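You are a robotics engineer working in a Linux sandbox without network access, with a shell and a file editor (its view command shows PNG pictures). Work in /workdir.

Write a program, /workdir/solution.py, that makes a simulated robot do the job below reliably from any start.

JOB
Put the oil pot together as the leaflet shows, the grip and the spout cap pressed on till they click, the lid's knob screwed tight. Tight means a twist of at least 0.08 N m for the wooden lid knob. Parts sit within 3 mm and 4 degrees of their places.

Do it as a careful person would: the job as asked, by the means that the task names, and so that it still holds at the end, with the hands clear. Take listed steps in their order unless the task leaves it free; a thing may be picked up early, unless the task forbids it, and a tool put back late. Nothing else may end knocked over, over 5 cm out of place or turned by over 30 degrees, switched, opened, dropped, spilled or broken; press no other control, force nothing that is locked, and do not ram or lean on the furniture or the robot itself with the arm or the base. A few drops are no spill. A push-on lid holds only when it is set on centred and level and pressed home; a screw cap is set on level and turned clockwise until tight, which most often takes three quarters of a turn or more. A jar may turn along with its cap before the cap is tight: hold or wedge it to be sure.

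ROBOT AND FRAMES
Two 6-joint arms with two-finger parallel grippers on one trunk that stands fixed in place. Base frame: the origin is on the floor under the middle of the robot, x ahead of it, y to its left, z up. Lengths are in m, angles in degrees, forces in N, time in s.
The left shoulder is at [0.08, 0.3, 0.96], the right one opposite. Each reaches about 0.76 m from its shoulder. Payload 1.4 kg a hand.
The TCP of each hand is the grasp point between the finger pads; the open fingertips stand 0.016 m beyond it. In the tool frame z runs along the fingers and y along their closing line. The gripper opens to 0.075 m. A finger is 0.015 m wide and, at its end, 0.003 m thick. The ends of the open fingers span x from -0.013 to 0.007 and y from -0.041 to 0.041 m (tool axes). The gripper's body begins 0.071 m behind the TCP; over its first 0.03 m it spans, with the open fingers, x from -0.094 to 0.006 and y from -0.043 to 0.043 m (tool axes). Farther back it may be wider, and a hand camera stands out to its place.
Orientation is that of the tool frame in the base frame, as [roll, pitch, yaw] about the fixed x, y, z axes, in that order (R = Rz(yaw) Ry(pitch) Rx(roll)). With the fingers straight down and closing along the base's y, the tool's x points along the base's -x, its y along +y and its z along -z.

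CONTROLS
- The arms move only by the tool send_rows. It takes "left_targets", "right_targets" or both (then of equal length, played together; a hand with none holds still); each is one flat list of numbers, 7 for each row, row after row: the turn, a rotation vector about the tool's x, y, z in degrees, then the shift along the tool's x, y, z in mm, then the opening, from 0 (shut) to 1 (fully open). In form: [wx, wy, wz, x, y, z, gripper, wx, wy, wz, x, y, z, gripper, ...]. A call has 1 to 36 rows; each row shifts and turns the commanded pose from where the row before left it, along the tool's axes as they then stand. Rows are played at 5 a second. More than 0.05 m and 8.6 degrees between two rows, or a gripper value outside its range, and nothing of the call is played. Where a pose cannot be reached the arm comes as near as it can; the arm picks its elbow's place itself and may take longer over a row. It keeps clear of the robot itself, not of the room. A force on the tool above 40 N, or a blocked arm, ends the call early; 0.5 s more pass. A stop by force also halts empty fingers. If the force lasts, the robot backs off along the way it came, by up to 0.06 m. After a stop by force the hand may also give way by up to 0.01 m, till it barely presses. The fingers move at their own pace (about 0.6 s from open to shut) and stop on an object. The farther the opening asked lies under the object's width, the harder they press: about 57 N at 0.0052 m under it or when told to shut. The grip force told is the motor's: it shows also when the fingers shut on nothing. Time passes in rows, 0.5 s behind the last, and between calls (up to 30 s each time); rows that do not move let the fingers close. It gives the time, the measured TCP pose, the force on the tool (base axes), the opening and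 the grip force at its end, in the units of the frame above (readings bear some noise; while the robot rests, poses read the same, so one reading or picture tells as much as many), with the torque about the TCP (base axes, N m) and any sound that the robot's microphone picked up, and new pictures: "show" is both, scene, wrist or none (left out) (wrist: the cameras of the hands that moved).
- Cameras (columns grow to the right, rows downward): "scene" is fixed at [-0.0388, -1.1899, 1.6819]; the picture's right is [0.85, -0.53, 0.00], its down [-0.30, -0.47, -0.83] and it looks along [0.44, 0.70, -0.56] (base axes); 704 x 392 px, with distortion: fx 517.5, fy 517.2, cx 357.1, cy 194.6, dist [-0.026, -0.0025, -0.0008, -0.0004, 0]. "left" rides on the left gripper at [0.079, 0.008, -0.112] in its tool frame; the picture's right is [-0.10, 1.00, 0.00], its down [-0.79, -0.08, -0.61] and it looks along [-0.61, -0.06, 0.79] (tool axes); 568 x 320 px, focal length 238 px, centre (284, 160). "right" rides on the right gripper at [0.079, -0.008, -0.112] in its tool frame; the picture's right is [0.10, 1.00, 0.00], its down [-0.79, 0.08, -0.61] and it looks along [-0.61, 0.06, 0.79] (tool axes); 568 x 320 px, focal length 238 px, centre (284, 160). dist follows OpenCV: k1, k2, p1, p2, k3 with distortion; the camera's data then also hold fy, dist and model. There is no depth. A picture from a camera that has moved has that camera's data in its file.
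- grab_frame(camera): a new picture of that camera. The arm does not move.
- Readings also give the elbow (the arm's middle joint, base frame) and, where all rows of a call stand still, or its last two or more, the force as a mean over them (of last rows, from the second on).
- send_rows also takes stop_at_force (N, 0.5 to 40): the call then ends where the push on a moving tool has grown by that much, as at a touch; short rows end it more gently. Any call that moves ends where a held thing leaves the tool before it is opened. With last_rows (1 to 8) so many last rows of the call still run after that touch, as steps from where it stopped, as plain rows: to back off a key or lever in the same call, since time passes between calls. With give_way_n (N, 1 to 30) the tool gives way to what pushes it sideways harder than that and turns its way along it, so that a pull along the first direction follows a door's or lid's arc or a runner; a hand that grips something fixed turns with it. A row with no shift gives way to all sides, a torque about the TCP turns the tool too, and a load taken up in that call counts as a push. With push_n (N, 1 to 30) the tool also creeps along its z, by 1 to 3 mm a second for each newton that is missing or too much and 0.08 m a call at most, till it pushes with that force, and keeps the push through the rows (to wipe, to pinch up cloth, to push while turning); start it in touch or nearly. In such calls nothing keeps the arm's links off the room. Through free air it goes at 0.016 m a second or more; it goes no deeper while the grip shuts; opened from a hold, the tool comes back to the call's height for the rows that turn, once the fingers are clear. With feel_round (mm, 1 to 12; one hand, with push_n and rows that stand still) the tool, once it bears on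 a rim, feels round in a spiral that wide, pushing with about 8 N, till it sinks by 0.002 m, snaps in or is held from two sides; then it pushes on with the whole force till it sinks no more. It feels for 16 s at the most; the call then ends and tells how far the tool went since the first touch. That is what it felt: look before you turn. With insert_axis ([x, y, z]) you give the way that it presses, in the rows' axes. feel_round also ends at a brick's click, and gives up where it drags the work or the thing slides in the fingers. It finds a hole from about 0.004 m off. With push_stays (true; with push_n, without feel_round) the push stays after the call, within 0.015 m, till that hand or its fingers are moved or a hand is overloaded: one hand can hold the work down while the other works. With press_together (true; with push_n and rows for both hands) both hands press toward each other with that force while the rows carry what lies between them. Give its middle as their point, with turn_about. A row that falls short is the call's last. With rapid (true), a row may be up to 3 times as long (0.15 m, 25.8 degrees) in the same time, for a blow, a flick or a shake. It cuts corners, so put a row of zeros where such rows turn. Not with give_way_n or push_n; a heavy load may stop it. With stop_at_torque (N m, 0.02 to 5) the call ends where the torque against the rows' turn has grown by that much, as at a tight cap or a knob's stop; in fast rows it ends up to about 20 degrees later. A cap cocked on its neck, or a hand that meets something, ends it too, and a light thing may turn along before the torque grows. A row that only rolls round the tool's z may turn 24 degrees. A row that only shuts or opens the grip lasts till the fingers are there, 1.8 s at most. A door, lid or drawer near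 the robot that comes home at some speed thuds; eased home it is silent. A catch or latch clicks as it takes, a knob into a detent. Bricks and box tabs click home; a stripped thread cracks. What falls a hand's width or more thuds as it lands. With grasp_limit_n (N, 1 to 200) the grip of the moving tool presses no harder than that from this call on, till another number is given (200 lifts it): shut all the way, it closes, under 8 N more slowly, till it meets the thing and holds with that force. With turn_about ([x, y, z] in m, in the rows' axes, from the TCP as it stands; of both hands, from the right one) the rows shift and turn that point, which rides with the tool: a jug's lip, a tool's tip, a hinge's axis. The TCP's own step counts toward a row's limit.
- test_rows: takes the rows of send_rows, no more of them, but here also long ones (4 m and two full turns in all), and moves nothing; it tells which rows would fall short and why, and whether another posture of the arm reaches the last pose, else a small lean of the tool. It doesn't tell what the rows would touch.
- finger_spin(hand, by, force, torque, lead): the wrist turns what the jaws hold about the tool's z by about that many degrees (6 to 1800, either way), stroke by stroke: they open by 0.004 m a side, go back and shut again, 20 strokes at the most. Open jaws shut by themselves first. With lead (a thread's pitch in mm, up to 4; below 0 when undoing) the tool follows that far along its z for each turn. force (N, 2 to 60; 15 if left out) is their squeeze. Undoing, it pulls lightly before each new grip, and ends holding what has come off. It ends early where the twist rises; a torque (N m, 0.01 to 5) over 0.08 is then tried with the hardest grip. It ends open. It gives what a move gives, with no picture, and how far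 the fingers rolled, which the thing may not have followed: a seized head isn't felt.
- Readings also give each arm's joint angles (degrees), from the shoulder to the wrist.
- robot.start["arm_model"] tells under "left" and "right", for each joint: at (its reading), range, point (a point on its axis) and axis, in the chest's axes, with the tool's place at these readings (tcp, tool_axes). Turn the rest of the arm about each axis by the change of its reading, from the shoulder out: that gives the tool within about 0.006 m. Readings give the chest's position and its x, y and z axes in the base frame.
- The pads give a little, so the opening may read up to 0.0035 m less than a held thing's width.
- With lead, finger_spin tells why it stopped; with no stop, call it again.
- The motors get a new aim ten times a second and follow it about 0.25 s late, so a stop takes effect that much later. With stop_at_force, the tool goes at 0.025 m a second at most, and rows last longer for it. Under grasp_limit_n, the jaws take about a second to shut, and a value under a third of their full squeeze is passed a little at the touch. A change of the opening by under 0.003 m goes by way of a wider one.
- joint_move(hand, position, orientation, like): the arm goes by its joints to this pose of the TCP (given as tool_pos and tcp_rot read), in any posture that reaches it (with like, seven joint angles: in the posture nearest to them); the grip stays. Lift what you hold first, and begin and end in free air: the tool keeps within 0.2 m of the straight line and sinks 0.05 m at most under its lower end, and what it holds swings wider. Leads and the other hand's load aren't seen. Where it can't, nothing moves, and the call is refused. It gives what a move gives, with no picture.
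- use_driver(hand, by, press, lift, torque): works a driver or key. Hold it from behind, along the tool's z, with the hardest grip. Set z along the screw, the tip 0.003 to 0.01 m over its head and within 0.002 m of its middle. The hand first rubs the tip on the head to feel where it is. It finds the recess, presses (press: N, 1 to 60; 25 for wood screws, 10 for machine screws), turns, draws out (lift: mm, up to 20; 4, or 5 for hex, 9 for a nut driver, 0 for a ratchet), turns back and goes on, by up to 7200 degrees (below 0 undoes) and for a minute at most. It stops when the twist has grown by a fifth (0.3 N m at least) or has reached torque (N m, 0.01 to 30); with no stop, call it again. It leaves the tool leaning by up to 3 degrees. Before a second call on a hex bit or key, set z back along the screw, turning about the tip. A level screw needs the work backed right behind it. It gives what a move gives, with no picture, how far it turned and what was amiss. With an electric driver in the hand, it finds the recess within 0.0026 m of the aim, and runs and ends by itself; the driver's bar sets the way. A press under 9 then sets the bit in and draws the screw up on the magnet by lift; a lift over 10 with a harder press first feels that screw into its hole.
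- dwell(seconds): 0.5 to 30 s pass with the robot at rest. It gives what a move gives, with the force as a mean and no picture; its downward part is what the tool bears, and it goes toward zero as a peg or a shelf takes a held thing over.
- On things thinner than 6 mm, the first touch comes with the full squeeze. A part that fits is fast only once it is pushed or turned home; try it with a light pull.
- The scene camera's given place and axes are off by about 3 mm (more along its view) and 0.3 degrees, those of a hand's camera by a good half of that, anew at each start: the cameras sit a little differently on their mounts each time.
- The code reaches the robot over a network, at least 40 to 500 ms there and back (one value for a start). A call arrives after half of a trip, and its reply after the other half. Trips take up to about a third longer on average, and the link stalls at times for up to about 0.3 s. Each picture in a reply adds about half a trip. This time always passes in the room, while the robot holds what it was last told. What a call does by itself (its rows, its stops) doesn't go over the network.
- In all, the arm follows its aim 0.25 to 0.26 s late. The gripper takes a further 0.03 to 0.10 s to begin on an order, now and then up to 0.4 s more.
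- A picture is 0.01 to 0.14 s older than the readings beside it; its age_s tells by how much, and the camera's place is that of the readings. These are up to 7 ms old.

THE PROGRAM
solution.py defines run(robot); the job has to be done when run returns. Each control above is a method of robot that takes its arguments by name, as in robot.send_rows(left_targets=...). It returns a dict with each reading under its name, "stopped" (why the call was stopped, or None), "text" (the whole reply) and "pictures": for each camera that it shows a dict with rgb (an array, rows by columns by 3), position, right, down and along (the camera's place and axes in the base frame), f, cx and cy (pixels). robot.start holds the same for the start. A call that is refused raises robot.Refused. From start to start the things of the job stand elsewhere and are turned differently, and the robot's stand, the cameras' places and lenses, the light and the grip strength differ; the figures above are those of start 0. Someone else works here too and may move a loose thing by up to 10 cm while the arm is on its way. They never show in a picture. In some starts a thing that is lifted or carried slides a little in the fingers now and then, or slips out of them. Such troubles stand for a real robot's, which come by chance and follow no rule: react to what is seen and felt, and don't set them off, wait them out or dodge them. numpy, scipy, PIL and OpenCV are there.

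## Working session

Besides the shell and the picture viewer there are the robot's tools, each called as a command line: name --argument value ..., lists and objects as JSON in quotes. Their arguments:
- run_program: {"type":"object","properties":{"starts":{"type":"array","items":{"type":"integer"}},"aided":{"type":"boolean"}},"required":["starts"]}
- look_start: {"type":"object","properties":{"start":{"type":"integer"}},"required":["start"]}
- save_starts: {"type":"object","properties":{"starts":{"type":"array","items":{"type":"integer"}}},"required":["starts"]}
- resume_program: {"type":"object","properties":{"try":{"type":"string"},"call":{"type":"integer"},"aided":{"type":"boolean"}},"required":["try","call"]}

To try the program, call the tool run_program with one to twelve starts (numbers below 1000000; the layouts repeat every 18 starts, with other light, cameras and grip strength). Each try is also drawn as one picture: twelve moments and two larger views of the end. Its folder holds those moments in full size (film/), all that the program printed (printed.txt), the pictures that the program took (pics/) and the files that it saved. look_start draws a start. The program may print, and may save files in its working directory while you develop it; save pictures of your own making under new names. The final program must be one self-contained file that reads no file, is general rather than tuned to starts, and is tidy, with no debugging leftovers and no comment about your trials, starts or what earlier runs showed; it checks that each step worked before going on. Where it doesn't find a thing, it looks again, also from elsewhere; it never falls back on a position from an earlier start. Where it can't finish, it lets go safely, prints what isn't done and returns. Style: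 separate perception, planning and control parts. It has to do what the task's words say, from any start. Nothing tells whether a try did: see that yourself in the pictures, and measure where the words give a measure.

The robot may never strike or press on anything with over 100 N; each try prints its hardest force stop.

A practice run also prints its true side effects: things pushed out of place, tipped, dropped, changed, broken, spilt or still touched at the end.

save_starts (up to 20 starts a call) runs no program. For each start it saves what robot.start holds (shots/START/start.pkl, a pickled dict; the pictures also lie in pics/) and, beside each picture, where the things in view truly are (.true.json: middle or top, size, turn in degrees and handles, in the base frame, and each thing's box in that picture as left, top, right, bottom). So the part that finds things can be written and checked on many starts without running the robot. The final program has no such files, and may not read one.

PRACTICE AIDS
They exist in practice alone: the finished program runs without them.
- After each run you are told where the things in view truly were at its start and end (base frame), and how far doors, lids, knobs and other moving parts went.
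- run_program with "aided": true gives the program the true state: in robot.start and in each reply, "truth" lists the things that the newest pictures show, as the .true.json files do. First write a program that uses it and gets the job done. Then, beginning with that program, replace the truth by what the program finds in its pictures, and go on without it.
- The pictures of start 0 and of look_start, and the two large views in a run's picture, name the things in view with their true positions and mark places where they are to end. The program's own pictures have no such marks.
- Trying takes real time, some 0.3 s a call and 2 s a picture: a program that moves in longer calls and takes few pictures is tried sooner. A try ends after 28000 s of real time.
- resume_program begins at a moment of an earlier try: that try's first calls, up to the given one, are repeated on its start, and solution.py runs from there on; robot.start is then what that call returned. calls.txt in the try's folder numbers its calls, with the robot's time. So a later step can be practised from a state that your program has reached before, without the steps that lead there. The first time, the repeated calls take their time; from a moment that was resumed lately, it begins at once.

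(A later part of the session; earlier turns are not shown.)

```bash
cd /workdir && ls && wc -l src/*.py dev/*.py && cat mk.sh && cat src/a_geometry.py
```

```text
__pycache__
dev
mk.sh
mont.py
pics
runs
shots
solution.py
src
start0
   279 src/a_geometry.py
    72 src/b_shapes.py
   253 src/c_vision.py
   179 src/d_filter.py
   227 src/e_scene.py
   255 src/f_planning.py
   132 src/g_arm.py
   186 src/h_job.py
    69 dev/ba0.py
    74 dev/base0.py
    30 dev/boxfit.py
    26 dev/e1.py
    33 dev/e2.py
    20 dev/e3.py
    33 dev/e4.py
    39 dev/em.py
    25 dev/fit0.py
    65 dev/geo.py
    46 dev/geolib.py
    88 dev/jba.py
    55 dev/kin.py
    22 dev/lm.py
    25 dev/off.py
    20 dev/ov.py
    78 dev/spy.py
    19 dev/stiff.py
    29 dev/t1.py
    20 dev/t2.py
    14 dev/t3.py
    29 dev/t4.py
    38 dev/x1.py
    26 dev/x2.py
    38 dev/x3.py
  2544 total
#!/bin/sh
cd /workdir; cat src/[a-z]_*.py > solution.py; for f in "$@"; do cat dev/$f.py >> solution.py; done; python -m py_compile solution.py
"""Assemble the strainer oil pot in the leaflet's order.

Geometry:   rigid transforms, the arms' kinematics and the shapes of the parts.
Perception: fits the shapes to picture edges; one filter holds the parts' poses and the arms' errors.
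Planning:   chooses hands, grasps and paths that are in reach and clear of things.
Control:    moves the hands, and carries out and checks the steps of the job.
"""
import functools
import itertools
from collections import namedtuple

import cv2
import numpy as np
from scipy.ndimage import gaussian_filter1d, maximum_filter1d
from scipy.spatial import ConvexHull, cKDTree
from scipy.spatial.transform import Rotation

# ======================================================================================
# Geometry
# ======================================================================================

MM = 0.001
DEG = np.pi / 180
UP = np.array([0.0, 0.0, 1.0])
HANDS = ("left", "right")
FULL_OPENING = 0.075
BOARD_TOP = 0.788
COUNTER_TOP = 0.780


def skew(v):
    return np.array([[0.0, -v[2], v[1]], [v[2], 0.0, -v[0]], [-v[1], v[0], 0.0]])


def rotation(vector):
    return cv2.Rodrigues(np.asarray(vector, float))[0]


def rotation_vector(matrix):
    return Rotation.from_matrix(matrix).as_rotvec()


def frame(position=(0.0, 0.0, 0.0), axes=np.eye(3)):
    pose = np.eye(4)
    pose[:3, :3], pose[:3, 3] = axes, position
    return pose


def upright(position, yaw=0.0):
    return frame(position, rotation(UP * yaw))


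def inverse(pose):
    return frame(-pose[:3, :3].T @ pose[:3, 3], pose[:3, :3].T)


def apply(pose, points):
    return np.asarray(points) @ pose[:3, :3].T + pose[:3, 3]


def step_to_pose(step):
    return frame(step[:3], rotation(step[3:]))


def pose_to_step(pose):
    return np.r_[pose[:3, 3], rotation_vector(pose[:3, :3])]


def adjoint(pose):
    """Carries a small shift and turn from the pose's own axes to those of its parent."""
    axes = pose[:3, :3]
    return np.block([[axes, skew(pose[:3, 3]) @ axes], [np.zeros((3, 3)), axes]])


def shifted(pose, shift):
    return frame(pose[:3, 3] + shift, pose[:3, :3])


def raised(pose, height):
    return shifted(pose, UP * height)


def yaw_of(pose):
    return np.arctan2(pose[1, 0] - pose[0, 1], pose[0, 0] + pose[1, 1])


def tilt_of(pose):
    return np.arccos(np.clip(pose[2, 2], -1, 1))


def wrapped(angle):
    return (angle + np.pi) % (2 * np.pi) - np.pi


def length(vectors):
    return np.linalg.norm(vectors, axis=-1)


def other_hand(hand):
    return HANDS[1 - HANDS.index(hand)]


class Chain:
    """Forward and inverse kinematics of one arm, from the model that the robot gives."""

    JOINTS = [0, 1, 3, 4, 5, 6]

    def __init__(self, start, hand):
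        model = start["arm_model"][hand]
        chest = frame(start["chest position"], np.transpose(start["chest axes"]))
        self.home = np.radians(model["at"])[self.JOINTS]
        self.limits = np.radians(model["range"])[self.JOINTS]
        self.limits[2, 0] = 24 * DEG  # the elbow stays short of straight
        self.points = apply(chest, model["point"])[self.JOINTS]
        axes = np.array(model["axis"])[self.JOINTS] @ chest[:3, :3].T
        self.axes = axes / length(axes)[:, None]
        self.tool = step_to_pose(pose_to_step(chest @ frame(model["tcp"], np.transpose(model["tool_axes"]))))
        self.base = self.points[0]
        wrist = self.points[5] + self.axes[5] * (self.axes[5] @ (self.points[4] - self.points[5]))
        self.wrist = apply(inverse(self.tool), wrist)
        self.links = length(np.diff([*self.points[1:4], wrist], axis=0))
        self.signs = np.sign(self.angles(self.forward(self.home + 0.05)[0]) - self.angles(self.tool))
        self.zero = self.home - self.signs * self.angles(self.tool)

    def forward(self, joints):
        """The tool's pose, and each joint's twist and place in the base frame."""
        turn, shift = np.eye(3), np.zeros(3)
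        points, axes = np.empty((6, 3)), np.empty((6, 3))
        for i in range(6):
            points[i], axes[i] = turn @ self.points[i] + shift, turn @ self.axes[i]
            turn = turn @ rotation(self.axes[i] * (joints[i] - self.home[i]))
            shift = points[i] - turn @ self.points[i]
        return frame(shift, turn) @ self.tool, np.vstack([np.cross(points, axes).T, axes.T]), points

    def bearing(self, point):
        return np.arctan2(point[1] - self.base[1], point[0] - self.base[0])

    def solve(self, pose):
        """Joint angles that give this pose; out of reach, those of the arm stretched toward it."""
        return self.zero + self.signs * self.angles(pose)

    def angles(self, pose):
        upper, fore, last = self.links
        wrist, shoulder = apply(pose, self.wrist) - self.base, self.points[1] - self.base
        bearing = np.arctan2(wrist[1], wrist[0])
        out, side, up = rotation(-UP * bearing) @ pose[:3, :3]
        pitch = np.arctan2(-up[2], out[2])
        hinge = -np.sin(pitch) * out - np.cos(pitch) * up
        ahead = length(wrist[:2]) - length(shoulder[:2]) - last * np.cos(pitch)
        above = wrist[2] - shoulder[2] + last * np.sin(pitch)
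        bend = np.arccos(np.clip((ahead ** 2 + above ** 2 - upper ** 2 - fore ** 2) / (2 * upper * fore), -1, 1))
        stoop = np.arctan2(ahead, above) - np.arctan2(fore * np.sin(bend), upper + fore * np.cos(bend))
        return np.array([bearing, stoop, bend, pitch - stoop - bend, np.arcsin(np.clip(side[2], -1, 1)),
                         np.arctan2(hinge[1], hinge[0])])

    def room(self, joints):
        """How far the joints are from their nearest limit."""
        return min((joints - self.limits[:, 0]).min(), (self.limits[:, 1] - joints).min())


BOARD, RED, WOOD, CREAM, STEEL, BLACK = range(6)


class Shape:
    """A part as turned profiles about upright axes, level plates and a thin red ring, given in mm.

    The part's origin is the middle of its foot. A profile is (x of its axis, corners); it runs
    outward along the bottom and back along the top, each corner being (radius, height, material
    of the face that ends there). A plate is (x from, x to, y from, y to, height).
    A ring is (radius, height, width).
    """

    def __init__(self, profiles, plates=(), ring=None):
        faces = [(x, a[0], a[1], b[0] - a[0], b[1] - a[1] or 0.05, b[2])
                 for x, corners in profiles for a, b in zip(corners, corners[1:])]
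        self.x, self.r, self.z, self.dr, self.dz = np.array(faces)[:, :5].T * MM
        self.material = np.array(faces)[:, 5].astype(int)
        self.plates = np.reshape(plates, (-1, 5)) * MM
        self.ring = None if ring is None else np.array(ring) * MM
        self.radius = self.r.max()
        self.height = (self.z + self.dz).max()
        self.extent = max((np.abs(self.x) + self.r).max(), np.abs(self.plates[:, :4]).max(initial=0) + MM)
        self.design = profiles, plates, ring
        self.body = Shape([item for item in profiles if item[0] == 0], ring=ring) if plates else self

    def carrying(self, riders):
        """The shape together with the round bodies of others, each given with the place (m) of its foot."""
        profiles, plates, ring = self.design
        more = [(round(foot[0] / MM, 1), [(r, z + foot[2] / MM, material) for r, z, material in rider.design[0][0][1]])
                for rider, foot in riders]
        return Shape(profiles + more, plates, ring)

    def distance(self, points):
        """How far the points are from the shape's skin."""
        out, up = np.hypot(points[:, :1] - self.x, points[:, 1:2]) - self.r, points[:, 2:] - self.z
        along = np.clip((out * self.dr + up * self.dz) / (self.dr ** 2 + self.dz ** 2), 0, 1)
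        nearest = np.hypot(out - along * self.dr, up - along * self.dz).min(1)
        for x0, x1, y0, y1, z in self.plates:
            nearest = np.minimum(nearest, length(points - np.clip(points, [x0, y0, z], [x1, y1, z])))
        return nearest

    def skin(self, count=24):
        """Points on the shape's rims and corners."""
        angle = np.linspace(0, 2 * np.pi, count, endpoint=False)[:, None]
        rims = np.stack([self.x + self.r * np.cos(angle), self.r * np.sin(angle), self.z + 0 * angle], -1)
        corners = [(x, y, plate[4]) for plate in self.plates for x in plate[:2] for y in plate[2:4]]
        return np.vstack([rims.reshape(-1, 3), np.reshape(corners, (-1, 3))])

    def cast(self, origin, rays):
        """How far along each ray it first meets the shape, and the material there."""
        depth, material = np.full(len(rays), np.inf), np.full(len(rays), BOARD)
        to_middle = UP * self.height / 2 - origin
        close = length(np.cross(rays, to_middle)) < length(rays) * np.hypot(self.extent, self.height / 2)
        if not close.any():
            return depth, material
        dx, dy, dz = rays[close].T[:, :, None]
        ox, oy, oz = origin[0] - self.x, origin[1], origin[2] - self.z
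        slope = self.dr / self.dz
        radius = self.r + slope * oz
        a = dx * dx + dy * dy - (slope * dz) ** 2
        b = ox * dx + oy * dy - radius * slope * dz
        with np.errstate(invalid="ignore", divide="ignore"):
            root = np.sqrt(b * b - a * (ox * ox + oy * oy - radius * radius))
            t = np.stack([(-b - root) / a, (-b + root) / a])
            along = (oz + t * dz) / self.dz
            t = np.where((t > 0) & (along >= 0) & (along <= 1), t, np.inf).min(0)
            flat = (self.plates[:, 4] - origin[2]) / dz
        px, py = origin[0] + flat * dx, origin[1] + flat * dy
        x0, x1, y0, y1 = self.plates[:, :4].T
        t = np.hstack([t, np.where((flat > 0) & (px > x0) & (px < x1) & (py > y0) & (py < y1), flat, np.inf)])
        depth[close] = t.min(1)
        material[close] = np.r_[self.material, [STEEL] * len(self.plates)][t.argmin(1)]
        return depth, np.where(np.isfinite(depth), material, BOARD)

    def outline(self, eye, spacing):
        """Points and tangents of all that may show as an edge from the eye, and which lie on the ring."""
        normal = np.stack([self.dz, -self.dr]) / np.hypot(self.dr, self.dz)
        pieces = []

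        def circle(x, r, z):
            angle = np.linspace(0, 2 * np.pi, max(8, int(2 * np.pi * r / spacing)), endpoint=False)
            out = np.c_[np.cos(angle), np.sin(angle), 0 * angle]
            return r * out + [x, 0, z], out

        def line(a, b):
            count = int(round(length(b - a) / spacing))
            share = (np.arange(count)[:, None] + 0.5) / max(count, 1)
            pieces.append((a + share * (b - a), np.tile((b - a) / length(b - a), (count, 1))))

        for i, (x, r, z) in enumerate(zip(self.x, self.r, self.z)):
            if r > 0 and (self.ring is None or length(self.ring[:2] - [r, z]) > self.ring[2]):
                points, out = circle(x, r, z)
                outward, upward = ((eye - points) * out).sum(1), eye[2] - z
                before, after = (normal[0, k] * outward + normal[1, k] * upward > 0 for k in (i - 1, i))
                marked = self.material[i] != self.material[i - 1] or normal[:, i] @ normal[:, i - 1] < 0.85
                keep = (before != after) | (before & marked)
                pieces.append((points[keep], np.cross(UP, out[keep])))
            if abs(normal[0, i]) > 0.05:
                cosine = (r - normal[1, i] * (eye[2] - z) / normal[0, i]) / np.hypot(eye[0] - x, eye[1])
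                for side in (-1, 1) if abs(cosine) < 1 else ():
                    angle = np.arctan2(eye[1], eye[0] - x) + side * np.arccos(cosine)
                    out = np.array([np.cos(angle), np.sin(angle), 0])
                    line(r * out + [x, 0, z], (r + self.dr[i]) * out + [x, 0, z + self.dz[i]])
        for x0, x1, y0, y1, z in self.plates:
            corners = np.array([[x0, y0, z], [x1, y0, z], [x1, y1, z], [x0, y1, z]])
            for k in range(4):
                line(corners[k - 1], corners[k])
        plain = sum(len(piece[0]) for piece in pieces)
        if self.ring is not None:
            points, out = circle(0, *self.ring[:2])
            pieces.append((points, np.cross(UP, out)))
        points, tangents = (np.vstack(column) for column in zip(*pieces))
        return points, tangents, np.arange(len(points)) >= plain


def profile(material, *corners, x=0):
    return x, [(corner + (material,))[:3] for corner in corners]
```

```bash
cd /workdir && cat src/b_shapes.py src/c_vision.py
```

```text
SHAPES = {
    "pot": Shape([profile(CREAM, (0, 0), (55, 0), (57.9, 3), (57.9, 99), (56, 99), (56, 3), (0, 3)),
                  profile(STEEL, (0, 0), (4.6, 0), (4.6, 17), (12, 17), (12, 21.6), (4.8, 21.6), (4.8, 60.4),
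                          (0, 60.4), x=97),
                  profile(CREAM, (0, 60), (7.6, 60), (7.6, 78.3), (11, 78.3), (11, 82.3), (7, 82.3), (7, 91.5),
                          (5.6, 93.3), (4.4, 93.3), (0, 93.3, BLACK), x=-84.2)],
                 plates=[(57, 88, -8, 8, 19.3)], ring=(57, 98.9, 3)),
    "cup": Shape([profile(RED, (0, 0), (30.4, 0), (30.4, 32), (51.4, 32), (52.6, 33.7), (52.6, 57.6), (59.6, 57.6),
                          (59.6, 58.6), (51.4, 58.6), (51.4, 78), (50.6, 78), (50.6, 32.6), (30, 32.4), (30, 1),
                          (0, 1))]),
    "cartridge": Shape([profile(CREAM, (0, 0), (25, 0), (27.9, 2), (27.9, 9), (27.9, 34.3, BLACK), (27.9, 40.5),
                                (0, 40.5))]),
    "strainer": Shape([profile(STEEL, (0, 0), (29.5, 0), (48.4, 23), (55.5, 23), (55.5, 23.7), (47.6, 23.7),
                               (30.9, 2.2), (0, 2.2))], plates=[(-11.2, 11.2, -82, -54, 23.7)]),
    "grip": Shape([profile(WOOD, (0, 0), (13.9, 0), (13.9, 60.8), (9.1, 66), (0, 66))]),
    "knob": Shape([profile(WOOD, (0, 0), (10.6, 0), (10.6, 12), (16.9, 13), (16.9, 22), (13, 26), (0, 26))]),
    "cap": Shape([profile(RED, (0, 0), (10.9, 0), (10.9, 15.7), (9.1, 18), (0, 18))]),
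    "lid": Shape([profile(CREAM, (0, 0), (43, 0), (43, 8.1), (55.4, 8.1), (11.7, 16.3), (11.7, 25.6, STEEL),
                          (2.8, 25.6, STEEL), (2.8, 35, STEEL), (0, 35, STEEL))], ring=(55.4, 8.1, 2)),
}

# Where each part goes, in the leaflet's order: on which part, the place of its foot there, and how far it slides in.
Seat = namedtuple("Seat", "carrier foot depth")
SEATS = {name: Seat(carrier, np.array([x, 0, z]) * MM, depth * MM) for name, carrier, x, z, depth in (
    ("grip", "pot", 97, 21.6, 39), ("cap", "pot", -84.2, 82.3, 11), ("cup", "pot", 0, 42.4, 58),
    ("cartridge", "cup", 0, 1.5, 77), ("strainer", "cup", 0, 55, 23), ("lid", "strainer", 0, 16.6, 7),
    ("knob", "lid", 0, 25.6, 9.4))}


def foot_on_pot(name):
    return np.zeros(3) if name == "pot" else SEATS[name].foot + foot_on_pot(SEATS[name].carrier)


# Cuts through a finger from its tip back, in tool axes (mm): z, the far edge's x and the thickness.
FINGER_CUTS = np.array([(16, -6, 2.5), (-10, -30, 6), (-30, -53, 13.5), (-50, -92, 21), (-70, -94, 21)]) * MM
FINGER_EDGE = 6.5 * MM
FINGERTIP = np.array([0, 0, FINGER_CUTS[0, 0]])
PALM = np.array(list(itertools.product((-94, 4), (-44, 44), (-62, -100)))) * MM
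MOTOR = np.array(list(itertools.product((-74, -14), (-30, 30), (-100, -200)))) * MM
CAMERA = np.array([79, 0, -112]) * MM


def hand_pieces(opening):
    """The hand as convex pieces of eight corners, the fingertips first."""
    fingers = [np.array([((cut[1], FINGER_EDGE)[near], side * (opening / 2 + outer * cut[2]), cut[0])
                         for near in (0, 1) for outer in (0, 1) for cut in FINGER_CUTS[i:i + 2]])
               for i in range(len(FINGER_CUTS) - 1) for side in (-1, 1)]
    return fingers + [PALM, MOTOR]


def cube(half):
    return np.array(list(itertools.product((-half, half), repeat=3)))


class Hull:
    """A dark body made of convex pieces, each given by its corners."""

    def __init__(self, pieces):
        planes = [np.unique(ConvexHull(piece).equations.round(6), axis=0) for piece in pieces]
        self.first = np.cumsum([0] + [len(some) for some in planes[:-1]])
        self.planes = np.vstack(planes) - [0, 0, 0, 1.5 * MM]

    def cast(self, origin, rays):
        """How far along each ray it first meets the body, and the material there."""
        closing = rays @ self.planes[:, :3].T + 1e-12
        t = -(self.planes[:, :3] @ origin + self.planes[:, 3]) / closing
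        enter = np.maximum.reduceat(np.where(closing < 0, t, -np.inf), self.first, axis=1)
        leave = np.minimum.reduceat(np.where(closing > 0, t, np.inf), self.first, axis=1)
        depth = np.where((enter > 0) & (enter < leave), enter, np.inf).min(1)
        return depth, np.where(np.isfinite(depth), BLACK, BOARD)


# ======================================================================================
# Perception: pictures and edge fitting
# ======================================================================================

# log(red / green) of each material; shadows hardly change it.
HUE = np.array([-0.32, 1.1, 0.42, 0.06, 0.02, 0.0])

Edges = namedtuple("Edges", "points pixels normals sides ring scale")
Fit = namedtuple("Fit", "pose information gradient share count sought")


def hue(colours):
    return np.log((colours[..., 0] + 6) / (colours[..., 1] + 6))


def lightness(colours):
    return np.log(colours.mean(-1) + 10)


class View:
    """One picture with its lens and the readings that go with it."""

    def __init__(self, camera, picture, readings):
        self.camera, self.readings = camera, readings
        self.rgb = np.asarray(picture["rgb"], np.float32)
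        self.size = np.array(self.rgb.shape[1::-1])
        self.focal = np.array([picture["f"], picture.get("fy", picture["f"])])
        self.centre = np.array([picture["cx"], picture["cy"]]) - 0.5
        self.distortion = picture.get("dist")
        axes = np.column_stack([picture["right"], picture["down"], picture["along"]])
        self.told_pose = step_to_pose(pose_to_step(frame(picture["position"], axes)))

    def project(self, points):
        """Pixels of points given in the camera's axes."""
        xy = points[..., :2] / np.maximum(points[..., 2:], 0.005)
        if self.distortion is not None:
            k1, k2, p1, p2, k3 = self.distortion
            xy = np.clip(xy, -1.8, 1.8)
            x, y, r2 = xy[..., 0], xy[..., 1], (xy ** 2).sum(-1)
            bounded = np.minimum(r2, 3.0)
            gain = 1 + bounded * (k1 + bounded * (k2 + bounded * k3))
            xy = np.stack([x * gain + 2 * p1 * x * y + p2 * (r2 + 2 * x * x),
                           y * gain + 2 * p2 * x * y + p1 * (r2 + 2 * y * y)], -1)
        return xy * self.focal + self.centre

    def rays(self, pixels):
        """Directions, in the camera's axes, of these pixels."""
        rays = np.c_[(pixels - self.centre) / self.focal, np.ones(len(pixels))]
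        for _ in range(4):
            rays[:, :2] += (pixels - self.project(rays)) / self.focal
        return rays

    def lattice(self, spacing):
        """Pixels spread evenly over the picture, as rows by columns by 2."""
        return np.stack(np.meshgrid(*(np.arange(0, size, spacing) + (spacing - 1) / 2 for size in self.size)), -1)

    def shows(self, pixels):
        return ((pixels > 2) & (pixels < self.size - 3)).all(-1)

    def colours(self, pixels):
        """Colours at a two-dimensional array of pixels."""
        return cv2.remap(self.rgb, pixels.astype(np.float32), None, cv2.INTER_LINEAR, borderMode=cv2.BORDER_REPLICATE)


def cast_all(placed, rays):
    """Depth and material of the nearest of the (shape, pose in the camera) along each ray."""
    hits = [shape.cast(inverse(pose)[:3, 3], rays @ pose[:3, :3]) for shape, pose in placed]
    depth, material = (np.array(column) for column in zip(*hits))
    return depth.min(0), material[depth.argmin(0), np.arange(len(rays))]


def visible_edges(view, shape, pose, others, beyond=0.0):
    """The edges that the shape shows at this pose in the camera, with the materials on their two sides."""
    pixel = max(pose[2, 3], 0.08) / view.focal[0]
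    outline = shape.outline(inverse(pose)[:3, 3], 2.5 * pixel)
    points, tangents, ring = (column[length(outline[0][:, :2]) >= beyond] for column in outline)
    seen, tangents = apply(pose, points), tangents @ pose[:3, :3].T
    across = np.cross(tangents, seen)
    across /= length(across)[:, None]
    depth, material = cast_all([(shape, pose)] + others, np.vstack([seen - 1e-4 * across, seen + 1e-4 * across]))
    buried = ((1 - depth.reshape(2, -1)) * length(seen)).min(0)
    keep = (buried < np.where(ring, 3, 0.5) * MM) & (seen[:, 2] > 0.04)
    pixels = view.project(seen)
    along = view.project(seen + 1e-4 * tangents) - pixels
    sideways = (view.project(seen + 1e-4 * across) - pixels) / 1e-4
    normals = along[:, ::-1] * [1, -1] / (length(along)[:, None] + 1e-12)
    scale = (normals * sideways).sum(1)
    edges = Edges(points, pixels, normals * np.sign(scale)[:, None], material.reshape(2, -1).T, ring, np.abs(scale))
    return select(edges, keep)


def select(edges, keep):
    return Edges(*(column[keep] for column in edges))


def expected_steps(edges):
    """Signs of the steps in hue and in lightness across each edge, 0 where they are not known."""
    change = HUE[edges.sides[:, 1]] - HUE[edges.sides[:, 0]]
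    dark, light = edges.sides == BLACK, edges.sides == CREAM
    return (np.sign(change) * (np.abs(change) > 0.2) * ~edges.ring,
            (dark[:, 0] & light[:, 1]) * 1.0 - (dark[:, 1] & light[:, 0]))


def is_telling(edges):
    hue_sign, light_sign = expected_steps(edges)
    return (hue_sign != 0) | (light_sign != 0) | edges.ring


def edge_strength(edges, before, middle, after):
    """From 0 to 1, how well the colours across each edge (edges by trials by 3) match what it should show."""
    hue_sign, light_sign = (sign[:, None] for sign in expected_steps(edges))
    hue_before, hue_after = hue(before), hue(after)
    light_step = lightness(after) - lightness(before)
    warm = HUE[edges.sides].max(1)[:, None]
    warm_seen = np.maximum(hue_before, hue_after)
    by_hue = np.clip(hue_sign * (hue_after - hue_before) / (0.14 + 0.22 * warm) - 0.3, 0, 1)
    by_hue *= np.where(warm > 0.2, warm_seen > 0.1 * warm, np.abs(warm_seen) < 0.28)
    by_light = np.clip(light_sign * light_step / 0.4 - 0.3, 0, 1)
    by_shade = np.clip(np.abs(light_step) / 0.25 - 0.25, 0, 0.7)
    by_ring = np.clip((hue(middle) - np.maximum(hue_before, hue_after)) / 0.06 - 0.2, 0, 1) * (hue(middle) > 0.02)
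    return np.where(edges.ring[:, None], by_ring, np.where(hue_sign, by_hue, np.where(light_sign, by_light, by_shade)))


def edge_candidates(view, shape, edges, reach):
    """Offsets (px) along each edge's normal at which the picture has such an edge, and their strengths."""
    pad = 10
    offsets = np.arange(-2 * reach - pad, 2 * reach + pad + 1) / 2
    across = edges.pixels[:, None] + offsets[:, None] * edges.normals[:, None]
    along = (edges.normals[:, ::-1] * [1, -1])[:, None]
    colours = sum(view.colours(across + k * along) for k in (-1, 0, 1)) / 3
    slopes = gaussian_filter1d(colours, 1.3, axis=1, order=1)
    colours = gaussian_filter1d(colours, 0.7, axis=1)
    rows, columns = np.arange(len(across))[:, None], np.arange(pad - 1, len(offsets) - pad + 1)
    response = length(slopes)[:, columns]
    half = np.zeros((len(across), 1), int)
    if edges.ring.any():
        half[edges.ring, 0] = np.clip(np.round(edges.scale[edges.ring] * shape.ring[2]), 2, 5)
        redder = slopes[..., 0] - slopes[..., 1]
        both = np.sqrt(np.maximum(redder[rows, columns - half], 0) * np.maximum(-redder[rows, columns + half], 0))
        response = np.where(edges.ring[:, None], both, response)
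    left, middle, right = response[:, :-2], response[:, 1:-1], response[:, 2:]
    peak = (middle > left) & (middle >= right)
    columns = columns[1:-1]
    strength = edge_strength(edges, colours[rows, columns - half - 3], colours[:, columns], colours[rows, columns + half + 3])
    return offsets[columns] + peak * 0.25 * (right - left) / np.maximum(2 * middle - left - right, 1e-6), strength * peak


def pose_jacobian(view, pose, edges):
    """How each edge moves along its normal (px) with a shift and turn of the part in its own axes."""
    seen = apply(pose, edges.points)
    slope = np.stack([((view.project(seen + 1e-5 * axis) - edges.pixels) * edges.normals).sum(1)
                      for axis in pose[:3, :3].T], 1) / 1e-5
    return np.hstack([slope, np.cross(edges.points, slope)])


def best_shift(edges, strength, reach):
    """Each edge's offset (px) under the shift of the whole outline that meets most candidates."""
    grid = np.array(list(itertools.product(np.arange(-reach, reach + 1), repeat=2)))
    grid = grid[length(grid) <= reach]
    telling = is_telling(edges)
    spread = gaussian_filter1d(maximum_filter1d(strength[telling], 5, axis=1), 1.5, axis=1)
    index = np.round(2 * (edges.normals[telling] @ grid.T + reach)).astype(int)
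    score = np.take_along_axis(spread, index, 1).sum(0) * (1 - 0.15 * length(grid) / reach)
    return edges.normals @ grid[score.argmax()]


def fit_shape(view, shape, guess, covariance, others, reach):
    """Fits the shape's pose in the camera to the picture, starting within reach (px) of the guess."""
    prior = np.zeros((7, 7))
    prior[:6, :6], prior[6, 6] = np.linalg.inv(covariance), 1 / 0.2 ** 2  # the last is the outline's bleed, px
    pose = guess
    for stage, widths in enumerate(((3.0, 2.5, 2.0, 1.5), (1.5, 1.1, 0.8), (0.8, 0.7, 0.7))):
        edges = visible_edges(view, shape, pose, others)
        edges = select(edges, view.shows(edges.pixels))
        telling = is_telling(edges)
        if telling.sum() < 8:
            return None
        offsets, strength = edge_candidates(view, shape, edges, reach + 3 if stage == 0 else 5)
        jacobian = np.c_[pose_jacobian(view, pose, edges), expected_steps(edges)[0]]
        to_guess = np.r_[pose_to_step(inverse(pose) @ guess), 0]
        expected = best_shift(edges, strength[:, 6:-6], reach) if stage == 0 else np.zeros(len(telling))
        trust = np.where(edges.ring, 2.0, np.where(telling, 1.0, 0.5 * (stage > 0))) / 0.7 ** 2
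        for width in widths:
            liking = strength * np.exp(-0.5 * ((offsets - expected[:, None]) / width) ** 2)
            found = offsets[np.arange(len(offsets)), liking.argmax(1)]
            weighted = jacobian.T * liking.max(1) * trust / max(1.0, width ** 2)
            information, gradient = weighted @ jacobian, weighted @ found
            step = np.linalg.solve(information + prior, gradient + prior @ to_guess)
            expected = jacobian @ step
        pose = pose @ step_to_pose(step[:6])
    met = telling & (liking.max(1) > 0.25)
    gradient = gradient - information[:, :6] @ step[:6]
    bleed = information[:6, 6] / (information[6, 6] + prior[6, 6])
    return Fit(pose, information[:6, :6] - np.outer(bleed, information[6, :6]), gradient[:6] - bleed * gradient[6],
               met.sum() / telling.sum(), met.sum(), telling.sum())


def face_spots(shape, pose, others):
    """Points (camera's axes) spread over what the shape shows of itself, and their materials."""
    skin = apply(pose, shape.skin(12))
    flat = skin[:, :2] / np.maximum(skin[:, 2:], 0.02)
    shares = np.array(list(itertools.product(np.linspace(0.16, 0.84, 6), repeat=2)))
    rays = np.c_[flat.min(0) + shares * np.ptp(flat, axis=0), np.ones(len(shares))]
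    depth, material = cast_all([(shape, pose)], rays)
    keep = depth < (cast_all(others, rays)[0] if others else np.inf)
    return rays[keep] * depth[keep, None], material[keep]


def looks_like(materials, colours):
    """Whether the colours (spots by trials by 3) may be those of the spots' materials."""
    red, yellow = hue(colours), np.log((colours[..., 1] + 6) / (colours[..., 2] + 6))
    grey, bright = np.abs(red - 0.05) < 0.22, colours.mean(-1)
    tests = np.stack([red < -0.17, (red > 0.4) & (red > 1.3 * yellow), (red > 0.16) & (red < 0.8) & (yellow > 0.6 * red),
                      grey & (bright > 45), grey & (yellow < 0.28), grey & (bright < 85)])
    return tests[materials, np.arange(len(materials))]


def colour_share(view, shape, pose, others):
    """The share of the shape's face that has its colours, and the share that is in sight."""
    spots, materials = face_spots(shape, pose, others)
    pixels = view.project(spots)
    shown = view.shows(pixels)
    if not shown.any():
        return 0.0, 0.0
    matches = looks_like(materials, view.colours(pixels[:, None]))[shown]
    return matches.mean(), shown.sum() / len(face_spots(shape, pose, [])[0])


def score_shifts(view, shape, pose, shifts, is_free):
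    """How well the picture shows the shape at each of many small shifts (camera's axes) of its pose."""
    scores = np.zeros(len(shifts))
    spots, materials = face_spots(shape, pose, [])
    if len(spots) < 8:
        return scores
    pixels = view.project(spots[:, None] + shifts)
    free = is_free(pixels)
    coloured = (looks_like(materials, view.colours(pixels)) & free).sum(0) / np.maximum(free.sum(0), 1)
    likely = (free.mean(0) > 0.55) & (coloured > 0.65)
    if not likely.any():
        return scores
    edges = visible_edges(view, shape, pose, [])
    telling = np.flatnonzero(is_telling(edges))
    if len(telling) < 8:
        return scores
    edges = select(edges, telling[::1 + len(telling) // 50])
    pixels = view.project(apply(pose, edges.points)[:, None] + shifts[likely])
    free, normals = is_free(pixels), edges.normals[:, None] * np.where(edges.ring, 1.3, 0.8)[:, None, None]
    before, after = view.colours(pixels - 3 * normals), view.colours(pixels + 3 * normals)
    strength = np.max([edge_strength(edges, before, view.colours(pixels + k * normals), after) for k in (-1, 0, 1)], 0)
    scores[likely] = coloured[likely] * (strength * free).sum(0) / (0.8 * free.sum(0) + 0.2 * len(free))
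    return scores
```

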